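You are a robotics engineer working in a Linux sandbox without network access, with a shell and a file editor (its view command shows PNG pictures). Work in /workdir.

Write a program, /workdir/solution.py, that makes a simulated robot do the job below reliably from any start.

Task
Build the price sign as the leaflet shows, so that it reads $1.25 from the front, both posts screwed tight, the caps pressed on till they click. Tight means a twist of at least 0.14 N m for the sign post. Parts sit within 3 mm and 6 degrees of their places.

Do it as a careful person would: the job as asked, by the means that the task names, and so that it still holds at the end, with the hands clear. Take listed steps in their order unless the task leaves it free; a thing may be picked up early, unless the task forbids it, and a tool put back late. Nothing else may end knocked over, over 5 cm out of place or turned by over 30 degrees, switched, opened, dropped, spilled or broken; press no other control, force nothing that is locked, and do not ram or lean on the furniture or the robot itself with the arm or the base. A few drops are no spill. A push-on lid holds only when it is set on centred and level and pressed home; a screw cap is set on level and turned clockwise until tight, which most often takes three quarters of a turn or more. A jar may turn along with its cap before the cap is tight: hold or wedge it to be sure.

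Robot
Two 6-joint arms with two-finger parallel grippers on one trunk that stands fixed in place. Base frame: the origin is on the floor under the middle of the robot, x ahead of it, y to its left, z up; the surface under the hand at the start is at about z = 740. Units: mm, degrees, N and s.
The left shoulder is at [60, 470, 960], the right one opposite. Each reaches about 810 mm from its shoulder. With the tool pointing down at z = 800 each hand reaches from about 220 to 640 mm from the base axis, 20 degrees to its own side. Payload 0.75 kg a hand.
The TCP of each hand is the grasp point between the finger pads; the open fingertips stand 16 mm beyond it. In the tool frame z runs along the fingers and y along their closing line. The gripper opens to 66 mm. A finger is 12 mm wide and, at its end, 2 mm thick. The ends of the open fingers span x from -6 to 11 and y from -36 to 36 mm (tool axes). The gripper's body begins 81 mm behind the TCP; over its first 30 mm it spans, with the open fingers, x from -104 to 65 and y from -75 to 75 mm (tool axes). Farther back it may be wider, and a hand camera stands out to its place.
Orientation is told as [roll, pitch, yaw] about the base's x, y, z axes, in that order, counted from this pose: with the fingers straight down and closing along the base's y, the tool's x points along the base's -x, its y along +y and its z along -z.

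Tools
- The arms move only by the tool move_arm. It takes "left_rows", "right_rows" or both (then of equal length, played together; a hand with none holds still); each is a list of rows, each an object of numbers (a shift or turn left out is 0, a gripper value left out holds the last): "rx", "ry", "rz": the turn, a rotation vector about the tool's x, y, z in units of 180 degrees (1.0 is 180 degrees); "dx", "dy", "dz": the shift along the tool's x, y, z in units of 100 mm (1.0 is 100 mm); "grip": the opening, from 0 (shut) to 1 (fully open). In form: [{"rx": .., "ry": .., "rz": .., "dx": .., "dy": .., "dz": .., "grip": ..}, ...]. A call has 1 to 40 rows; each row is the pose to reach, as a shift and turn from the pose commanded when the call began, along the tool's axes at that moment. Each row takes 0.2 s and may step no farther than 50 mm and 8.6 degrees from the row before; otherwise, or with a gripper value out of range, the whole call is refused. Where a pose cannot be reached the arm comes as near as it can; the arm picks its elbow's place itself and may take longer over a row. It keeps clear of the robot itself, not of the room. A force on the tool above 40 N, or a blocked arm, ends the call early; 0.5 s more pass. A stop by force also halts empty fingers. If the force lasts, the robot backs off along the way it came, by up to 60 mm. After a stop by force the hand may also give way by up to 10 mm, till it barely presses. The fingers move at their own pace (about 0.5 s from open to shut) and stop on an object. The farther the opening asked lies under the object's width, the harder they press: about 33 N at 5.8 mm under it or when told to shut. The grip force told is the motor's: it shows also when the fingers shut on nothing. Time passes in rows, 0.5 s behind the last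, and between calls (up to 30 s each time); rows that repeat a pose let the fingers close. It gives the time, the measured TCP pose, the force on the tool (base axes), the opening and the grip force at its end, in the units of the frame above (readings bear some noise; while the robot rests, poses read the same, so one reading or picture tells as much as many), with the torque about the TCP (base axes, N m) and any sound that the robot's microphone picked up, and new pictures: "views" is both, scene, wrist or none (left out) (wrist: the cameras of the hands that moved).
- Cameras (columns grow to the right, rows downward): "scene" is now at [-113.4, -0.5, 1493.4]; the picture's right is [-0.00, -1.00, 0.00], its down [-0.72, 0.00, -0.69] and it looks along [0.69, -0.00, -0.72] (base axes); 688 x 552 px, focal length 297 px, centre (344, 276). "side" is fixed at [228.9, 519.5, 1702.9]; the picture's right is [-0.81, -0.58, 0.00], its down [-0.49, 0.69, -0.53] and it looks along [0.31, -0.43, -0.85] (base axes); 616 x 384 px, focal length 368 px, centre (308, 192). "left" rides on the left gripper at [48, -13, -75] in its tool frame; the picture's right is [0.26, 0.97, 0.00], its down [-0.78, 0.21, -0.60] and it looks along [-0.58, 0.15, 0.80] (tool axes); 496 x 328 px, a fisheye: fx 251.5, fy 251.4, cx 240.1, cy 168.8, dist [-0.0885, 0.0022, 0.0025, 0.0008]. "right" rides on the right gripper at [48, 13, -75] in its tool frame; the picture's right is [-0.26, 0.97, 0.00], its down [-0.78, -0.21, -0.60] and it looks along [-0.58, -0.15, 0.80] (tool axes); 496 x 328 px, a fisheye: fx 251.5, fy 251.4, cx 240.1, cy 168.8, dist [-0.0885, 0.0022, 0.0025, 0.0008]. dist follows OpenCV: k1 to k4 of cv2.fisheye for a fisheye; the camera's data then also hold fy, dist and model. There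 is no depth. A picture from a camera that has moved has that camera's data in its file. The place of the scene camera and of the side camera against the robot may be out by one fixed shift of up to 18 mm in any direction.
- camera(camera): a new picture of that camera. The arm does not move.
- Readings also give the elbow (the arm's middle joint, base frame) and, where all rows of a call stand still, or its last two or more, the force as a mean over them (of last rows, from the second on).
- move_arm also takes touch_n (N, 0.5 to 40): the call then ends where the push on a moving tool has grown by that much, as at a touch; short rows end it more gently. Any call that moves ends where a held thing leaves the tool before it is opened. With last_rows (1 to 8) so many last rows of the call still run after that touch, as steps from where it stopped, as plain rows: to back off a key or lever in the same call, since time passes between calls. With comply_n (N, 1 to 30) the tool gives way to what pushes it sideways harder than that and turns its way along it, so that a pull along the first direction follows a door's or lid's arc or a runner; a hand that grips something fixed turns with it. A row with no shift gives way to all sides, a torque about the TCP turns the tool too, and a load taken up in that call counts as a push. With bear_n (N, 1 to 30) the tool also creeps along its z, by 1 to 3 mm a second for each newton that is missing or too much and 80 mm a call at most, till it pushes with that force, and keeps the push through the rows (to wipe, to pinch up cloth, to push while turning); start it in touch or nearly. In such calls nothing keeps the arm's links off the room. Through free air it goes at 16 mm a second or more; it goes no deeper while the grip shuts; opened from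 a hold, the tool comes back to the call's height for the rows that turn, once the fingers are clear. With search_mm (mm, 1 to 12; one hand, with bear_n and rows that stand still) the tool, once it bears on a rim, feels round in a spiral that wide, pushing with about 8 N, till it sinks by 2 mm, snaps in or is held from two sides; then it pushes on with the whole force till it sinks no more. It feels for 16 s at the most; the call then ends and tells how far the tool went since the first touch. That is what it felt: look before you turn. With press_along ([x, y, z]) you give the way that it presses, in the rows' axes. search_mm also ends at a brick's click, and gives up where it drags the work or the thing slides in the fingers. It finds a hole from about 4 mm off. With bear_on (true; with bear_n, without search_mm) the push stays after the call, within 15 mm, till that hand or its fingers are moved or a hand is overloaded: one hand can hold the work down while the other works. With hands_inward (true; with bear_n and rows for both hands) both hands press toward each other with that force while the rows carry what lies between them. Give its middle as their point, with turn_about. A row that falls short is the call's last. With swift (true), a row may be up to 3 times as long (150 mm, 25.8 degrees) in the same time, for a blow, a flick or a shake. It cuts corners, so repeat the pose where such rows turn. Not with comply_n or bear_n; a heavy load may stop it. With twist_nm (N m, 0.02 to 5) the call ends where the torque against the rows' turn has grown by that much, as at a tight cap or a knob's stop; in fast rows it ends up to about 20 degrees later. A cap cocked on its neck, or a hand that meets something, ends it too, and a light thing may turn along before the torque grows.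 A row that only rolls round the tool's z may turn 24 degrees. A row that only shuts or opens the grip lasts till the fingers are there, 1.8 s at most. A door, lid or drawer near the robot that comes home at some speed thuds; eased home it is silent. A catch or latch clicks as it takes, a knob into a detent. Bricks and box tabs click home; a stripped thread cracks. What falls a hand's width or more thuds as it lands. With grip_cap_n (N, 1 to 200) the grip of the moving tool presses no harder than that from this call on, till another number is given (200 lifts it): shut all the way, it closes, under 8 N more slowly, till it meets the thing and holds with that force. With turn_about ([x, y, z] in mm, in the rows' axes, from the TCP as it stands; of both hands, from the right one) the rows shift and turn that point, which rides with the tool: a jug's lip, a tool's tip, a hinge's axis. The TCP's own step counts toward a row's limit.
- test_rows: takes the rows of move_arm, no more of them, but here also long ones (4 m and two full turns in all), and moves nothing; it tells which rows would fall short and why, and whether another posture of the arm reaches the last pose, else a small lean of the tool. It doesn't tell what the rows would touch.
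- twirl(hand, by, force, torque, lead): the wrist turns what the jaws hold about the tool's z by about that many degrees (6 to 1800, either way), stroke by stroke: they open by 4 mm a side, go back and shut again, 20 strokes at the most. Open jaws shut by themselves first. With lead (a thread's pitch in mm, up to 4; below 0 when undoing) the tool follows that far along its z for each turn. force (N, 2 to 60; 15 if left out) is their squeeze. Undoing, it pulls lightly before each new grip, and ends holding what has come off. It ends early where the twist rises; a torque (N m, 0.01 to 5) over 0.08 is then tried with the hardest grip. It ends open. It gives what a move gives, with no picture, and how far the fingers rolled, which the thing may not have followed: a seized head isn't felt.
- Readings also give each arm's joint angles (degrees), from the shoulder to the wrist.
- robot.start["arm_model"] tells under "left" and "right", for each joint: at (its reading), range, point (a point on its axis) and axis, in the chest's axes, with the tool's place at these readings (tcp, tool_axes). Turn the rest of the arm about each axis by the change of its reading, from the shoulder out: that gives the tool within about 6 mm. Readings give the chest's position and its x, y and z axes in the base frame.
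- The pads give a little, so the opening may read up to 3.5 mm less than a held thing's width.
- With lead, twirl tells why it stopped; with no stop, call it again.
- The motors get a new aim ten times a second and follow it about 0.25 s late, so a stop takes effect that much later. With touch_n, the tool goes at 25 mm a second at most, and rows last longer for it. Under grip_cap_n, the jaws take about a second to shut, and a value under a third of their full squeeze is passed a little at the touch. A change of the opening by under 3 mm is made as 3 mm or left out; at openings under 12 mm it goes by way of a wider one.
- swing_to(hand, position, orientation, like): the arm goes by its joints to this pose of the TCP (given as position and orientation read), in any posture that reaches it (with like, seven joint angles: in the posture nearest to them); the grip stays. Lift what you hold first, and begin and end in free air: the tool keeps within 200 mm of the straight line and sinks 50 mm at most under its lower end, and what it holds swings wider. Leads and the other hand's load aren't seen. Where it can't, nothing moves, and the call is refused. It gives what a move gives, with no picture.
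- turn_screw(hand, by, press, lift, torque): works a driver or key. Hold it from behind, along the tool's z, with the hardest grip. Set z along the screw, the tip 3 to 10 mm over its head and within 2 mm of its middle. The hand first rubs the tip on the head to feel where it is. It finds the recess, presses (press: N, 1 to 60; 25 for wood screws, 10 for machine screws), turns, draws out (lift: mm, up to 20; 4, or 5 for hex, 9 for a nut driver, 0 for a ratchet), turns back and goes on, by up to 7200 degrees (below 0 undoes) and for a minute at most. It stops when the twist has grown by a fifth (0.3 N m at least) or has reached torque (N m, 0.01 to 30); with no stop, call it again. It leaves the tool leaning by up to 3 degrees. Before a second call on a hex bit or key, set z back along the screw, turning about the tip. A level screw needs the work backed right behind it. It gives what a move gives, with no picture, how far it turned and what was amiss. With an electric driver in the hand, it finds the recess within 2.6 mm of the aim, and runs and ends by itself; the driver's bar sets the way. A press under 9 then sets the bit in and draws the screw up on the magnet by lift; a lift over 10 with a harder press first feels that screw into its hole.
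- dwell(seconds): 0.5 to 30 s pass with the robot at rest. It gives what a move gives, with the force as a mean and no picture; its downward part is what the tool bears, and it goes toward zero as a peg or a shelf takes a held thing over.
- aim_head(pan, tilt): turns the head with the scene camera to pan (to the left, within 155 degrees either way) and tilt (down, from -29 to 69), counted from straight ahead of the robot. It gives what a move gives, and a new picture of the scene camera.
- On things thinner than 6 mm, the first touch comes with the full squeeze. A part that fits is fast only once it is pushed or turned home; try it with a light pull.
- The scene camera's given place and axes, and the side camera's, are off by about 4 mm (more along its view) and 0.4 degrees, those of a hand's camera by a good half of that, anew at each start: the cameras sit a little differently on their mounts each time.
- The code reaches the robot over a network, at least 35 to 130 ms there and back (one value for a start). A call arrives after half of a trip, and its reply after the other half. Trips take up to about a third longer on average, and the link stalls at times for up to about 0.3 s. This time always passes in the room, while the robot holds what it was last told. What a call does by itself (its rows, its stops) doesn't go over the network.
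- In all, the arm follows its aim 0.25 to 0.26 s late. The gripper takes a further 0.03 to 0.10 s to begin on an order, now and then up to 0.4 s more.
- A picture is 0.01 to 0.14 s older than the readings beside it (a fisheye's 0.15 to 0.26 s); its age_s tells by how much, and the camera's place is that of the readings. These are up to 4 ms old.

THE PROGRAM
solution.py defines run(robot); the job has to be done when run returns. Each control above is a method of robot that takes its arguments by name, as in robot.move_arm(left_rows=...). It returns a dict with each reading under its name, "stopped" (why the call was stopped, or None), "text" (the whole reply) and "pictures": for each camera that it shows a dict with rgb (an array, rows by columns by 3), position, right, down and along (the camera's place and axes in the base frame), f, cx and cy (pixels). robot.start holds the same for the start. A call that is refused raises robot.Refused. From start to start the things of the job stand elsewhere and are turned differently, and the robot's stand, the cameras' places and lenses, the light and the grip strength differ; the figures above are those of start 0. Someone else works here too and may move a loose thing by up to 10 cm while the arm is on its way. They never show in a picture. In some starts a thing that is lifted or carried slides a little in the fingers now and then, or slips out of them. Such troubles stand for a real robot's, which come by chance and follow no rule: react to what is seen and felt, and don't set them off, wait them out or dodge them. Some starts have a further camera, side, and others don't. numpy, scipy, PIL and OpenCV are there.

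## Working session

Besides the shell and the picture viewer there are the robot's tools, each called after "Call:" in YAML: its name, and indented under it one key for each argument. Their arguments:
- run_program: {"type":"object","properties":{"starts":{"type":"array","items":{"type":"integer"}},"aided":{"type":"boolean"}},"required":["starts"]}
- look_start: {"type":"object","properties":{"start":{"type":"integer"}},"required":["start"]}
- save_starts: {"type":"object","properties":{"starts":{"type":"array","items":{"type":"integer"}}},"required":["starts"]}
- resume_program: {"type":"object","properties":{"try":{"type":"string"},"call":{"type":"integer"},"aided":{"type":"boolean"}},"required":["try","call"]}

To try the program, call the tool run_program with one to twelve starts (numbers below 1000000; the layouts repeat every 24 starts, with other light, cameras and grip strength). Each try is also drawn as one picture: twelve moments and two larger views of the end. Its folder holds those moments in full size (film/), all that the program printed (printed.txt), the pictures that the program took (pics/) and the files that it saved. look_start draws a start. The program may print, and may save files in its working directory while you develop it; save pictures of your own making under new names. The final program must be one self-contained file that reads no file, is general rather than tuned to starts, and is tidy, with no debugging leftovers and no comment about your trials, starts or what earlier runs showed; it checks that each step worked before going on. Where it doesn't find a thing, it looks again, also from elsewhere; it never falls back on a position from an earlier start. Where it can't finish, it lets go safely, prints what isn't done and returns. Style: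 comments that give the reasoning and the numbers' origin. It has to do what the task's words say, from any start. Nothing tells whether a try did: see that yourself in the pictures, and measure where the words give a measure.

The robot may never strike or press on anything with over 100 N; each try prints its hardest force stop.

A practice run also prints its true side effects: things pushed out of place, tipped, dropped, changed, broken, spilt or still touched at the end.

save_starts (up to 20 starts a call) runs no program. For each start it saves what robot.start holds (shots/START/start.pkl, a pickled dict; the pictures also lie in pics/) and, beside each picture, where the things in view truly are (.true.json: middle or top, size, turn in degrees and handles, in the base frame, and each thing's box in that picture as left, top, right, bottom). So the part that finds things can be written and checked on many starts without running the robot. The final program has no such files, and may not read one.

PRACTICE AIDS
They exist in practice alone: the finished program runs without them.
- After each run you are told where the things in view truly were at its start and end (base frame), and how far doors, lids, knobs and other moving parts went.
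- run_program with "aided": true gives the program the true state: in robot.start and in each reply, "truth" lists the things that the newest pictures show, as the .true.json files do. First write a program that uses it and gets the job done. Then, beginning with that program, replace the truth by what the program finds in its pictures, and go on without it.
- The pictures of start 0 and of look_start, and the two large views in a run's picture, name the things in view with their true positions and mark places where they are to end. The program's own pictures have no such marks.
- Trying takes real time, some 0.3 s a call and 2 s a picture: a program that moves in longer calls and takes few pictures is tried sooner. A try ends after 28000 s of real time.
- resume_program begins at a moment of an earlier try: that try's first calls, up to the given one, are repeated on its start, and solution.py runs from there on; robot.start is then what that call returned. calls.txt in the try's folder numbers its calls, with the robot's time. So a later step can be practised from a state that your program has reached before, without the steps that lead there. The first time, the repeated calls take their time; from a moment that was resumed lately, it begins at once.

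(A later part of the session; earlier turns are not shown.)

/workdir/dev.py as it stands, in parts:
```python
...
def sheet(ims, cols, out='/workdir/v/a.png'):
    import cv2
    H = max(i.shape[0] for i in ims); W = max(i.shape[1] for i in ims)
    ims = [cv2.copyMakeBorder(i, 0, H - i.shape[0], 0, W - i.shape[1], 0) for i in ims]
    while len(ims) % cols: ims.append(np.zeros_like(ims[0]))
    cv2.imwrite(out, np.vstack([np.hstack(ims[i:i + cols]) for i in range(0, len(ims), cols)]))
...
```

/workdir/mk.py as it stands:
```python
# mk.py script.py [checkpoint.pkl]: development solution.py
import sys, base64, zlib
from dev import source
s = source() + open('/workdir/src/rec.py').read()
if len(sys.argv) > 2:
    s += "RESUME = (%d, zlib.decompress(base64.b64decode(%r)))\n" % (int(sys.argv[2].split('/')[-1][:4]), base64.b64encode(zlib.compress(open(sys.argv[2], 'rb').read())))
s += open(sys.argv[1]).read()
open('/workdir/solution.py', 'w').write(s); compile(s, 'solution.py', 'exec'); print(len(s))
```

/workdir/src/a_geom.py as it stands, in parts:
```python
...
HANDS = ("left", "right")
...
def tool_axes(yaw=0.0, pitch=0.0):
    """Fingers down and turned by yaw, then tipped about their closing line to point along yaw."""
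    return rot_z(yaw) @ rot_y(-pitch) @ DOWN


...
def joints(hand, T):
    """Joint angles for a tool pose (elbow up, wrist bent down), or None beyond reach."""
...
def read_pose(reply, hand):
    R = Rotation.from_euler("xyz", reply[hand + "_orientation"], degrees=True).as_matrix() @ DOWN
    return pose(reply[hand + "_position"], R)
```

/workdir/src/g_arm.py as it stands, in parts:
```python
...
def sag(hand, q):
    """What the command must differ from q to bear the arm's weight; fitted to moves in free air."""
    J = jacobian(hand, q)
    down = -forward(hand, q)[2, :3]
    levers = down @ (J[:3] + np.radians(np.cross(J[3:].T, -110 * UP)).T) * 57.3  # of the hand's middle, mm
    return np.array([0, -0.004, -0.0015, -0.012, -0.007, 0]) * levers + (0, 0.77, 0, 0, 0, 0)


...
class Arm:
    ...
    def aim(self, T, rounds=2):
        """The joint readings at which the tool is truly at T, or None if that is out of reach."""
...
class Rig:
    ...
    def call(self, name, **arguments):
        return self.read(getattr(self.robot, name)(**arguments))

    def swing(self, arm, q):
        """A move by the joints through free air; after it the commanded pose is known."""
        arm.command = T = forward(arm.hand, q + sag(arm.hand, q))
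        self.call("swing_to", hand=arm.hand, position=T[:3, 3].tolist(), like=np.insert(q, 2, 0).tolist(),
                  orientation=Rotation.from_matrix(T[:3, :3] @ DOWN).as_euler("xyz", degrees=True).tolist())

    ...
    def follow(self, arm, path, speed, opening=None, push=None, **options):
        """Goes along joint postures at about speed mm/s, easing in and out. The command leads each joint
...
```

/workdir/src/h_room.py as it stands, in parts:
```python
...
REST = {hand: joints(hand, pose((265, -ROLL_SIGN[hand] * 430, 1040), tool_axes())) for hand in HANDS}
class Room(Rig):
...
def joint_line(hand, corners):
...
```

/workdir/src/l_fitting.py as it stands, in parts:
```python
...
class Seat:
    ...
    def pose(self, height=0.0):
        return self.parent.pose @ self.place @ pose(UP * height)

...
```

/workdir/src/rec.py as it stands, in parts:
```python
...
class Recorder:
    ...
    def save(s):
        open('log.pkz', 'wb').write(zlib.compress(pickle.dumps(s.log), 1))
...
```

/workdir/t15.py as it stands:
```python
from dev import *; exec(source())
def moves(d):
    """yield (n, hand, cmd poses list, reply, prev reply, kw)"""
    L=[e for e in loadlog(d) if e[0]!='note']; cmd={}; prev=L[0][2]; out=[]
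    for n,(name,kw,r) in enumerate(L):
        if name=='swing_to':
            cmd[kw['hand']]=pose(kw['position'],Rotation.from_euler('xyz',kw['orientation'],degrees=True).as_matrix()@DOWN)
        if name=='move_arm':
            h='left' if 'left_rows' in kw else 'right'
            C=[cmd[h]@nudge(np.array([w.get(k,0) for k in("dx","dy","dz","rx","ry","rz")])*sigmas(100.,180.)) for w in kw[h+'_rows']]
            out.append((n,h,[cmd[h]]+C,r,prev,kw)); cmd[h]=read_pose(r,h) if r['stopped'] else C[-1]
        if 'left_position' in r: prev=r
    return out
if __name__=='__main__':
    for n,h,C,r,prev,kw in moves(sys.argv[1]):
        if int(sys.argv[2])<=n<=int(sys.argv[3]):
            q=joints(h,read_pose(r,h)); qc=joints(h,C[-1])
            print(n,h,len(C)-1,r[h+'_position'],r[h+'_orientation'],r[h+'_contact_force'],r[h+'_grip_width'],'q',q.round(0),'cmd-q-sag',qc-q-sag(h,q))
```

View /workdir/v/b.png

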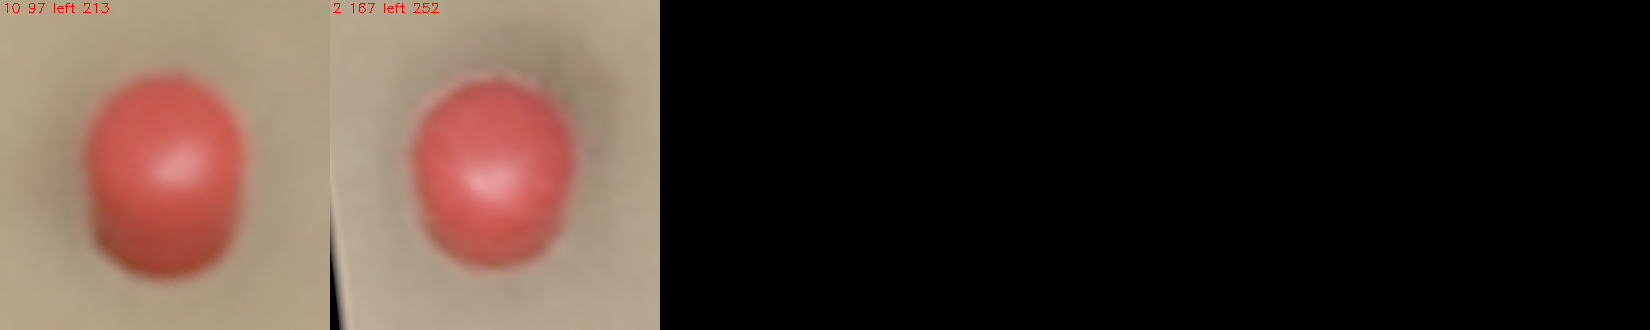

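```bash
cd /workdir && cat > t23.py <<'E'
from t15 import *
import os
if not os.path.exists('mv13.pkl'):
    D=[]
    for s in (2,10,0,11,14,23):
        for h in HANDS:
            seq=[]
            for n,hh,C,r,prev,kw in moves(f'runs/013_start{s}'):
                if hh!=h: continue
                Q=[joints(h,c) for c in C]; q0,q1=joints(h,read_pose(prev,h)),joints(h,read_pose(r,h))
                if any(q is None for q in Q+[q0,q1]): continue
                seq.append((n,np.array(Q),q0,q1,bool(r['stopped']),r[h+'_grip_width'],r[h+'_contact_force']))
            D.append((s,h,seq))
    pickle.dump(D,open('mv13.pkl','wb'))
D=pickle.load(open('mv13.pkl','rb'))
if __name__=='__main__':
  for s,h,seq in D:
    if (s,h)==(int(sys.argv[1]),sys.argv[2]):
        for n,Q,q0,q1,st,w,F in seq:
            if int(sys.argv[3])<=n<=int(sys.argv[4]): print(n,len(Q)-1,'dq',np.round(q1-q0,2),'dcmd',np.round(Q[-1]-Q[0],2),'lag',np.round(Q[-1]-q1-sag(h,q1),2),'S' if st else '')
E
python t23.py 10 right 225 300
```

```text
228 23 dq [ 38.85   3.03 -22.72  32.46  13.86 -59.25] dcmd [ 38.55   4.84 -22.65  33.43  13.78 -60.08] lag [-0.16  1.77 -0.3   0.63  0.31 -0.64] 
233 4 dq [-0.65 -1.31  7.56  2.72 -8.38 -2.41] dcmd [-0.65 -3.03  7.54  2.52 -8.64 -2.1 ] lag [-0.14 -0.01 -0.62  0.24  0.28 -0.19] 
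237 5 dq [-1.75  0.87 -1.95  6.6   2.14 -4.75] dcmd [-1.86  2.66 -2.4   6.64  2.12 -4.42] lag [-0.25  1.87 -1.22  0.16  0.4   0.17] 
238 2 dq [-0.17  0.32 -0.23  0.   -0.23  0.33] dcmd [-0.05  0.2  -0.01 -0.37 -0.49  0.62] lag [-0.13  1.75 -1.   -0.21  0.15  0.46] 
239 1 dq [-0.05  0.11  0.16  0.11 -0.25 -0.16] dcmd [ 0.3   0.03  0.8  -0.12  0.02  0.08] lag [ 0.21  1.68 -0.36 -0.44  0.42  0.71] 
240 4 dq [ 0.17  0.3   0.41  0.04 -1.26  0.11] dcmd [ 0.07  0.58  0.61  0.12 -1.17 -0.55] lag [ 0.11  1.97 -0.17 -0.36  0.51  0.05] 
241 2 dq [ 0.03 -0.1  -0.72 -0.36  1.91  0.46] dcmd [-0.05 -2.02 -1.35 -0.33  1.88  0.67] lag [ 0.03  0.05 -0.8  -0.32  0.48  0.25] 
245 1 dq [ 0.01 -0.05  0.62  0.18 -0.83 -0.48] dcmd [-0.01 -0.22  1.37  0.27 -1.14 -0.47] lag [ 0.03 -0.12  0.1  -0.21  0.03  0.26] 
246 1 dq [ 0.01 -0.05  0.12 -0.03 -0.17 -0.07] dcmd [-0.02 -0.16  0.12 -0.26 -0.07  0.43] lag [-0.   -0.23  0.09 -0.44  0.13  0.76] 
247 1 dq [-0.04 -0.2   0.32 -0.07 -0.25  0.16] dcmd [-0.04 -0.14  0.06 -0.04  0.02  0.14] lag [ 0.   -0.17 -0.17 -0.41  0.4   0.74] 
248 3 dq [ 0.1   0.12  0.63  0.01 -1.18  0.01] dcmd [ 0.01  2.05  0.47  0.49 -1.16 -0.65] lag [-0.09  1.75 -0.33  0.07  0.43  0.09] 
249 2 dq [-0.23 -0.05 -1.01 -0.12  1.75  0.53] dcmd [-0.14 -1.95 -1.58 -0.4   1.85  0.62] lag [ 0.01 -0.14 -0.89 -0.21  0.52  0.18] 
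253 1 dq [ 0.02 -0.03  0.21  0.2  -0.31 -0.6 ] dcmd [ 0.34 -0.15  1.21  0.26 -0.95 -0.49] lag [ 0.32 -0.25  0.24 -0.11 -0.25  0.23] 
254 1 dq [ 0.1  -0.09  0.27 -0.07 -0.3   0.01] dcmd [ 0.06 -0.11  0.19 -0.23 -0.22  0.4 ] lag [ 0.28 -0.27  0.15 -0.28 -0.17  0.62] 
255 1 dq [ 0.03  0.07 -0.17 -0.08  0.19  0.11] dcmd [ 0.01 -0.06  0.05 -0.   -0.07  0.08] lag [ 0.27 -0.41  0.38 -0.19 -0.43  0.59] 
256 4 dq [ 0.14  0.02  1.49  0.19 -2.25 -0.14] dcmd [ 0.    1.99  0.71  0.5  -1.32 -0.69] lag [ 0.12  1.56 -0.4   0.13  0.5   0.04] 
257 1 dq [-0.03 -0.05  0.28  0.21 -0.29 -0.31] dcmd [ 0.02 -0.93 -0.08 -0.2  -0.19  0.26] lag [ 0.17  0.68 -0.76 -0.29  0.61  0.61] 
258 2 dq [ 0.04 -0.03  0.18  0.04 -0.06  0.07] dcmd [0. 0. 0. 0. 0. 0.] lag [ 0.13  0.71 -0.94 -0.33  0.67  0.54] 
259 5 dq [-0.18 -5.65  4.97  0.13  0.72 -0.16] dcmd [-0.67 -6.63  5.62  0.52  1.03 -0.83] lag [-0.36 -0.35 -0.3   0.05  0.98 -0.13] 
263 16 dq [-42.04   1.83  -0.24 -32.59   3.09  51.9 ] dcmd [-41.17   3.51   0.5  -33.47   2.2   52.57] lag [ 0.52  1.37  0.35 -0.49  0.06  0.59] 
266 5 dq [ 0.17  4.14 -2.68 -0.72 -1.29  0.6 ] dcmd [ 0.02  4.17 -3.34 -0.97 -1.65  0.74] lag [ 0.38  1.45 -0.41 -0.79 -0.18  0.84] 
269 1 dq [ 0.12  0.03  0.55 -0.92 -0.32  0.93] dcmd [-0.01  0.09  0.88 -0.23 -0.11  0.26] lag [ 0.27  1.53 -0.16 -0.11  0.22  0.19] 
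270 5 dq [-0.5   4.24 -3.78  0.2  -0.6  -0.96] dcmd [-0.87  4.24 -4.56  0.64 -0.68 -1.11] lag [-0.1   1.59 -0.94  0.33  0.15  0.04] 
271 1 dq [-0.15  0.15 -0.12  0.27 -0.31 -0.09] dcmd [-0.11  0.07 -0.09  0.23  0.03 -0.06] lag [-0.06  1.51 -0.91  0.28  0.5   0.08] 
272 1 dq [-0.02  0.17 -0.37  0.01  0.35  0.02] dcmd [-0.04 -0.01 -0.03  0.1   0.38  0.  ] lag [-0.08  1.33 -0.57  0.38  0.53  0.06] 
273 2 dq [-0.06  0.02 -0.07  0.29  0.04 -0.29] dcmd [0. 0. 0. 0. 0. 0.] lag [-0.02  1.31 -0.5   0.09  0.49  0.35] 
274 5 dq [-0.14 -1.43 -1.26  1.65  2.88 -1.95] dcmd [-0.01 -3.26 -1.55  1.44  3.15 -1.95] lag [ 0.12 -0.52 -0.79 -0.12  0.77  0.34] 
278 25 dq [ 39.7   -5.48  -9.33  27.99  11.46 -49.84] dcmd [ 39.7   -5.42  -9.1   28.3   11.12 -49.83] lag [ 0.11 -0.21 -0.42 -0.19  0.47  0.36] 
283 9 dq [  0.3    2.63   8.31   0.09 -11.38  -1.03] dcmd [  0.38   4.27   8.67   0.21 -12.15  -1.23] lag [ 0.18  1.62 -0.28 -0.06 -0.19  0.16] 
287 5 dq [-1.58  0.86 -0.35  5.62  0.16 -3.7 ] dcmd [-1.9   1.04 -1.39  5.78  0.91 -3.6 ] lag [-0.14  1.79 -1.33  0.03  0.57  0.27] 
288 1 dq [-0.08  0.23 -0.34  0.36  0.16  0.1 ] dcmd [-0.03  0.18 -0.15  0.03  0.04  0.44] lag [-0.09  1.75 -1.14 -0.31  0.46  0.61] 
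289 1 dq [-0.02  0.05 -0.05 -0.41 -0.3   0.35] dcmd [ 0.02  0.06  0.04 -0.35 -0.43  0.02] lag [-0.05  1.76 -1.05 -0.24  0.33  0.28] 
290 5 dq [-0.07  0.25  0.25  0.49 -0.93 -0.49] dcmd [ 0.26  0.63  1.38  0.6  -1.03 -0.78] lag [ 0.28  2.15  0.08 -0.14  0.23 -0.  ] 
291 2 dq [ 0.11 -0.02 -0.35 -0.42  1.33  0.49] dcmd [ 0.05 -1.93 -1.25 -0.59  1.7   0.69] lag [ 0.22  0.24 -0.83 -0.32  0.58  0.2 ] 
295 1 dq [ 0.07 -0.1   0.54  0.04 -0.62 -0.4 ] dcmd [-0.01 -0.22  1.3   0.41 -1.04 -0.88] lag [ 0.12  0.1   0.02 -0.07  0.05 -0.06] 
296 1 dq [ 0.03 -0.02  0.06 -0.06 -0.03 -0.18] dcmd [-0.24 -0.12  0.05  0.03 -0.04  0.03] lag [-0.15 -0.01  0.01  0.02  0.04  0.15] 
297 1 dq [ 0.01 -0.01  0.25 -0.   -0.48  0.12] dcmd [-0.05 -0.11  0.02  0.06 -0.04  0.33] lag [-0.22 -0.12 -0.22  0.08  0.47  0.37] 
298 3 dq [-0.1   0.46  0.54  0.53 -0.93 -0.49] dcmd [-0.05  1.96  0.59  0.4  -0.94 -0.74] lag [-0.16  1.38 -0.16 -0.04  0.46  0.13] 
299 1 dq [-0.01  0.01 -0.02  0.01  0.01 -0.01] dcmd [ 0.13 -0.69 -0.32 -0.07  0.11  0.1 ] lag [-0.02  0.68 -0.47 -0.12  0.56  0.24] 
300 2 dq [-0.01 -0.   -0.05 -0.    0.36  0.03] dcmd [0. 0. 0. 0. 0. 0.] lag [-0.01  0.68 -0.42 -0.12  0.19  0.21] 
```

```bash
cd /workdir && ls shots/3/pics; python - <<'E'
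from dev import *; import cv2
ims=[]
for s in (3,8,16,21):
    im=cv2.imread(glob.glob(f'shots/{s}/pics/*scene.png')[0]); ims.append(cv2.resize(im[150:420,100:520],None,fx=2,fy=2,interpolation=cv2.INTER_CUBIC))
sheet(ims,2)
E
```

```text
000_left.json
000_left.png
000_left.true.json
000_right.json
000_right.png
000_right.true.json
000_scene.json
000_scene.png
000_scene.true.json
000_side.json
000_side.png
000_side.true.json
```

View /workdir/v/a.png

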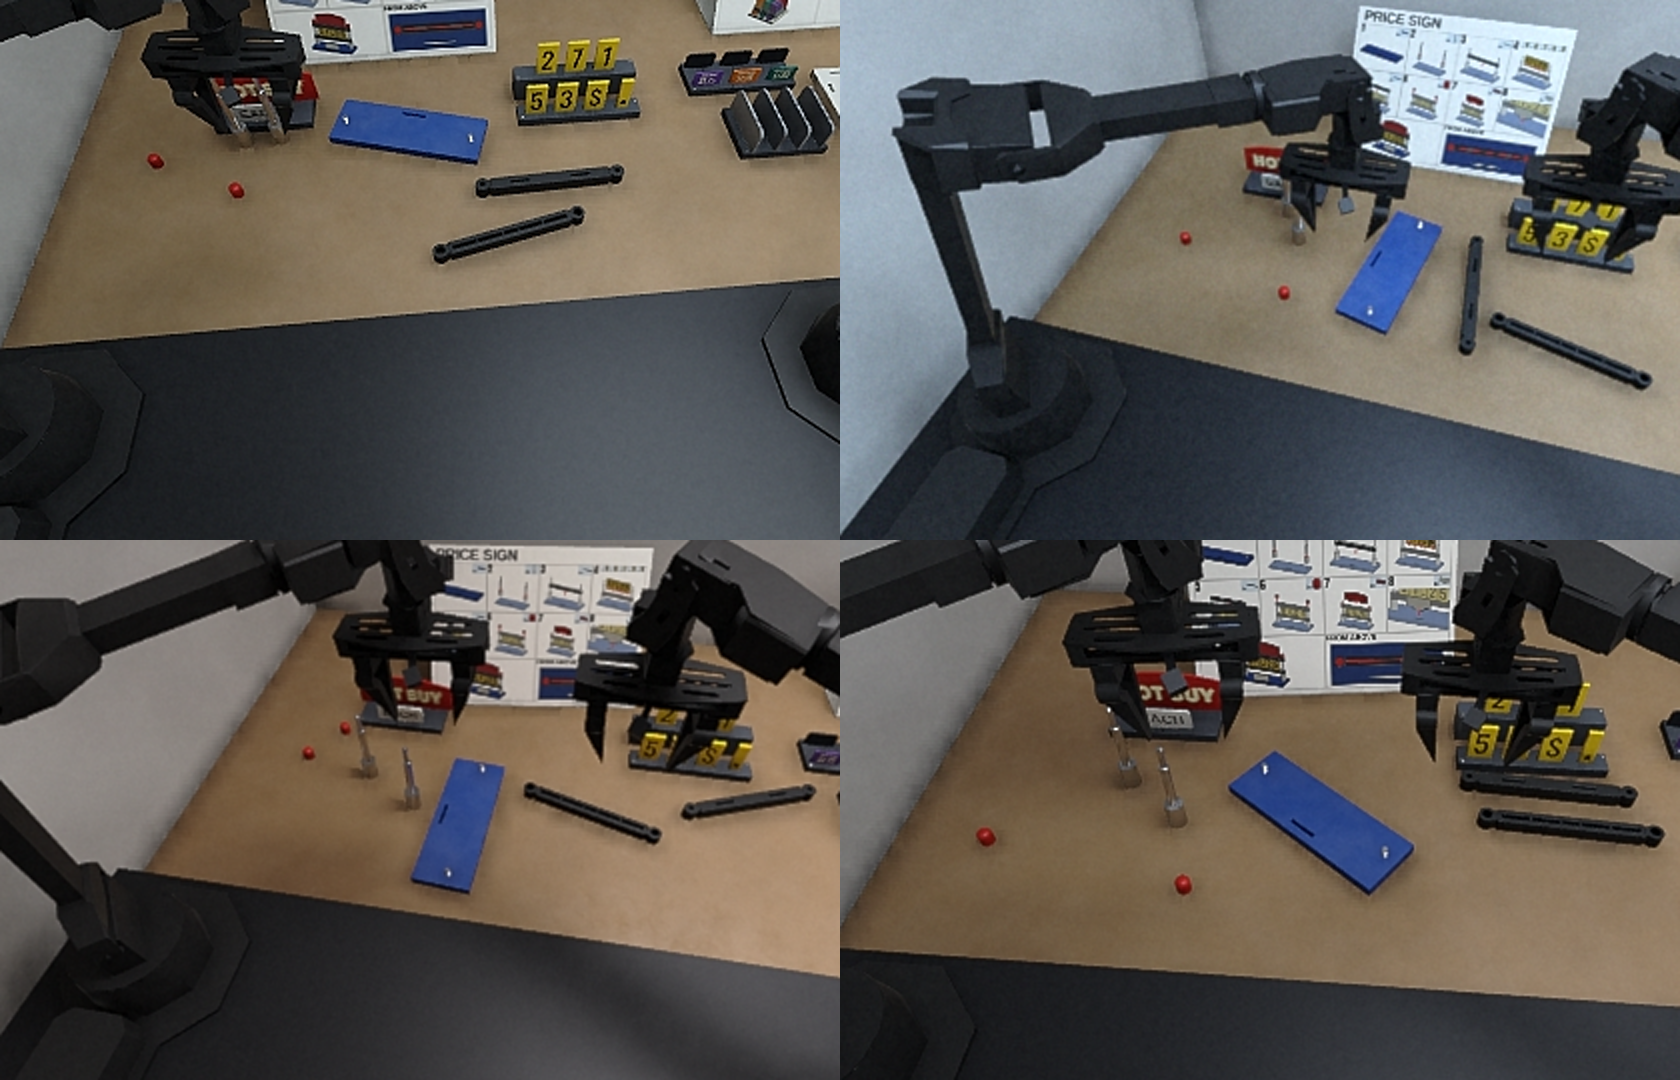

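```bash
cd /workdir; ls runs/013_start2/dbg | head -3; python - <<'E'
from dev import *; import cv2
f=sorted(glob.glob('runs/013_start14/dbg/*'))[:2]
sheet([cv2.resize(cv2.imread(n),None,fx=.75,fy=.75,interpolation=cv2.INTER_AREA) for n in f],2)
E
```

```text
0009_left.jpg
0012_right.jpg
0015_right.jpg
```

View /workdir/v/a.png

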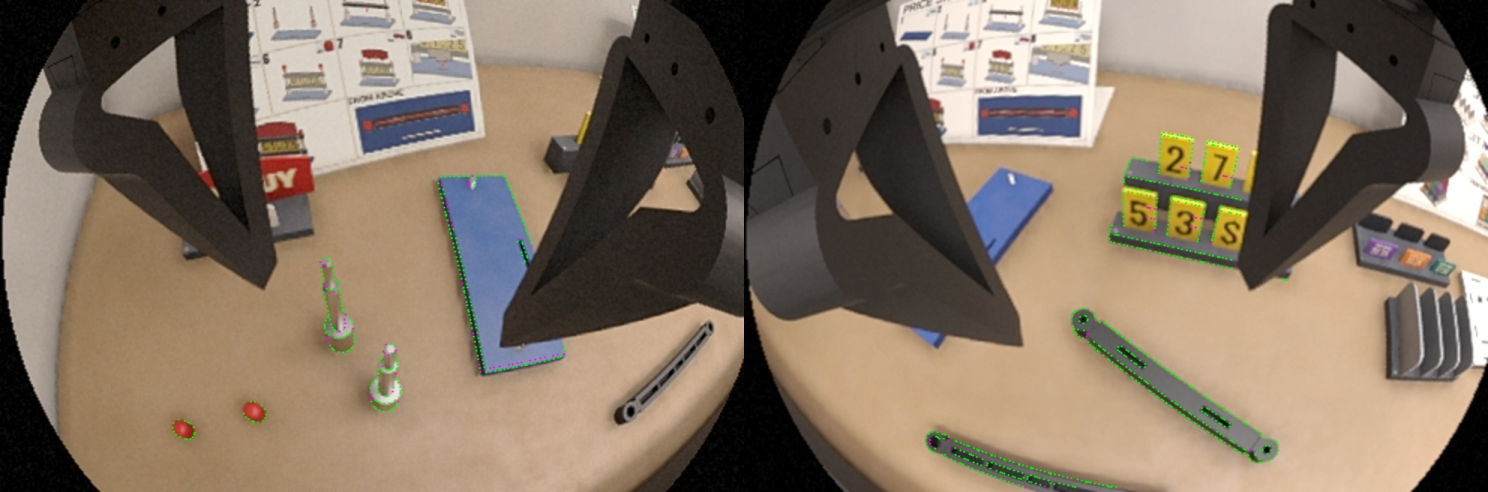

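```bash
cd /workdir && cat > ex7.py <<'E'
def run(robot):
    r = Recorder(robot); R = Room(r)
    for a in R.arms.values(): R.swing(a, REST[a.hand])
    for a in R.arms.values(): r.camera(camera=a.hand)
    r.aim_head(pan=0, tilt=48); r.camera(camera='scene')
    for a, views in ((R.left, ((370, 400, 0), (370, 270, -30), (420, 150, -20))), (R.right, ((400, -330, 0), (370, -170, 30), (420, -80, 20)))):
        for x, y, yaw in views:
            R.follow(a, joint_line(a.hand, [a.q, a.aim(pose((x, y, 1020), tool_axes(yaw)))])[1:], 200); R.call('dwell', seconds=0.5); r.camera(camera=a.hand)
        if a is R.left: R.follow(a, joint_line(a.hand, [a.q, REST[a.hand]])[1:], 200)
    r.save()
E
python mk.py ex7.py
```

```text
96380
```

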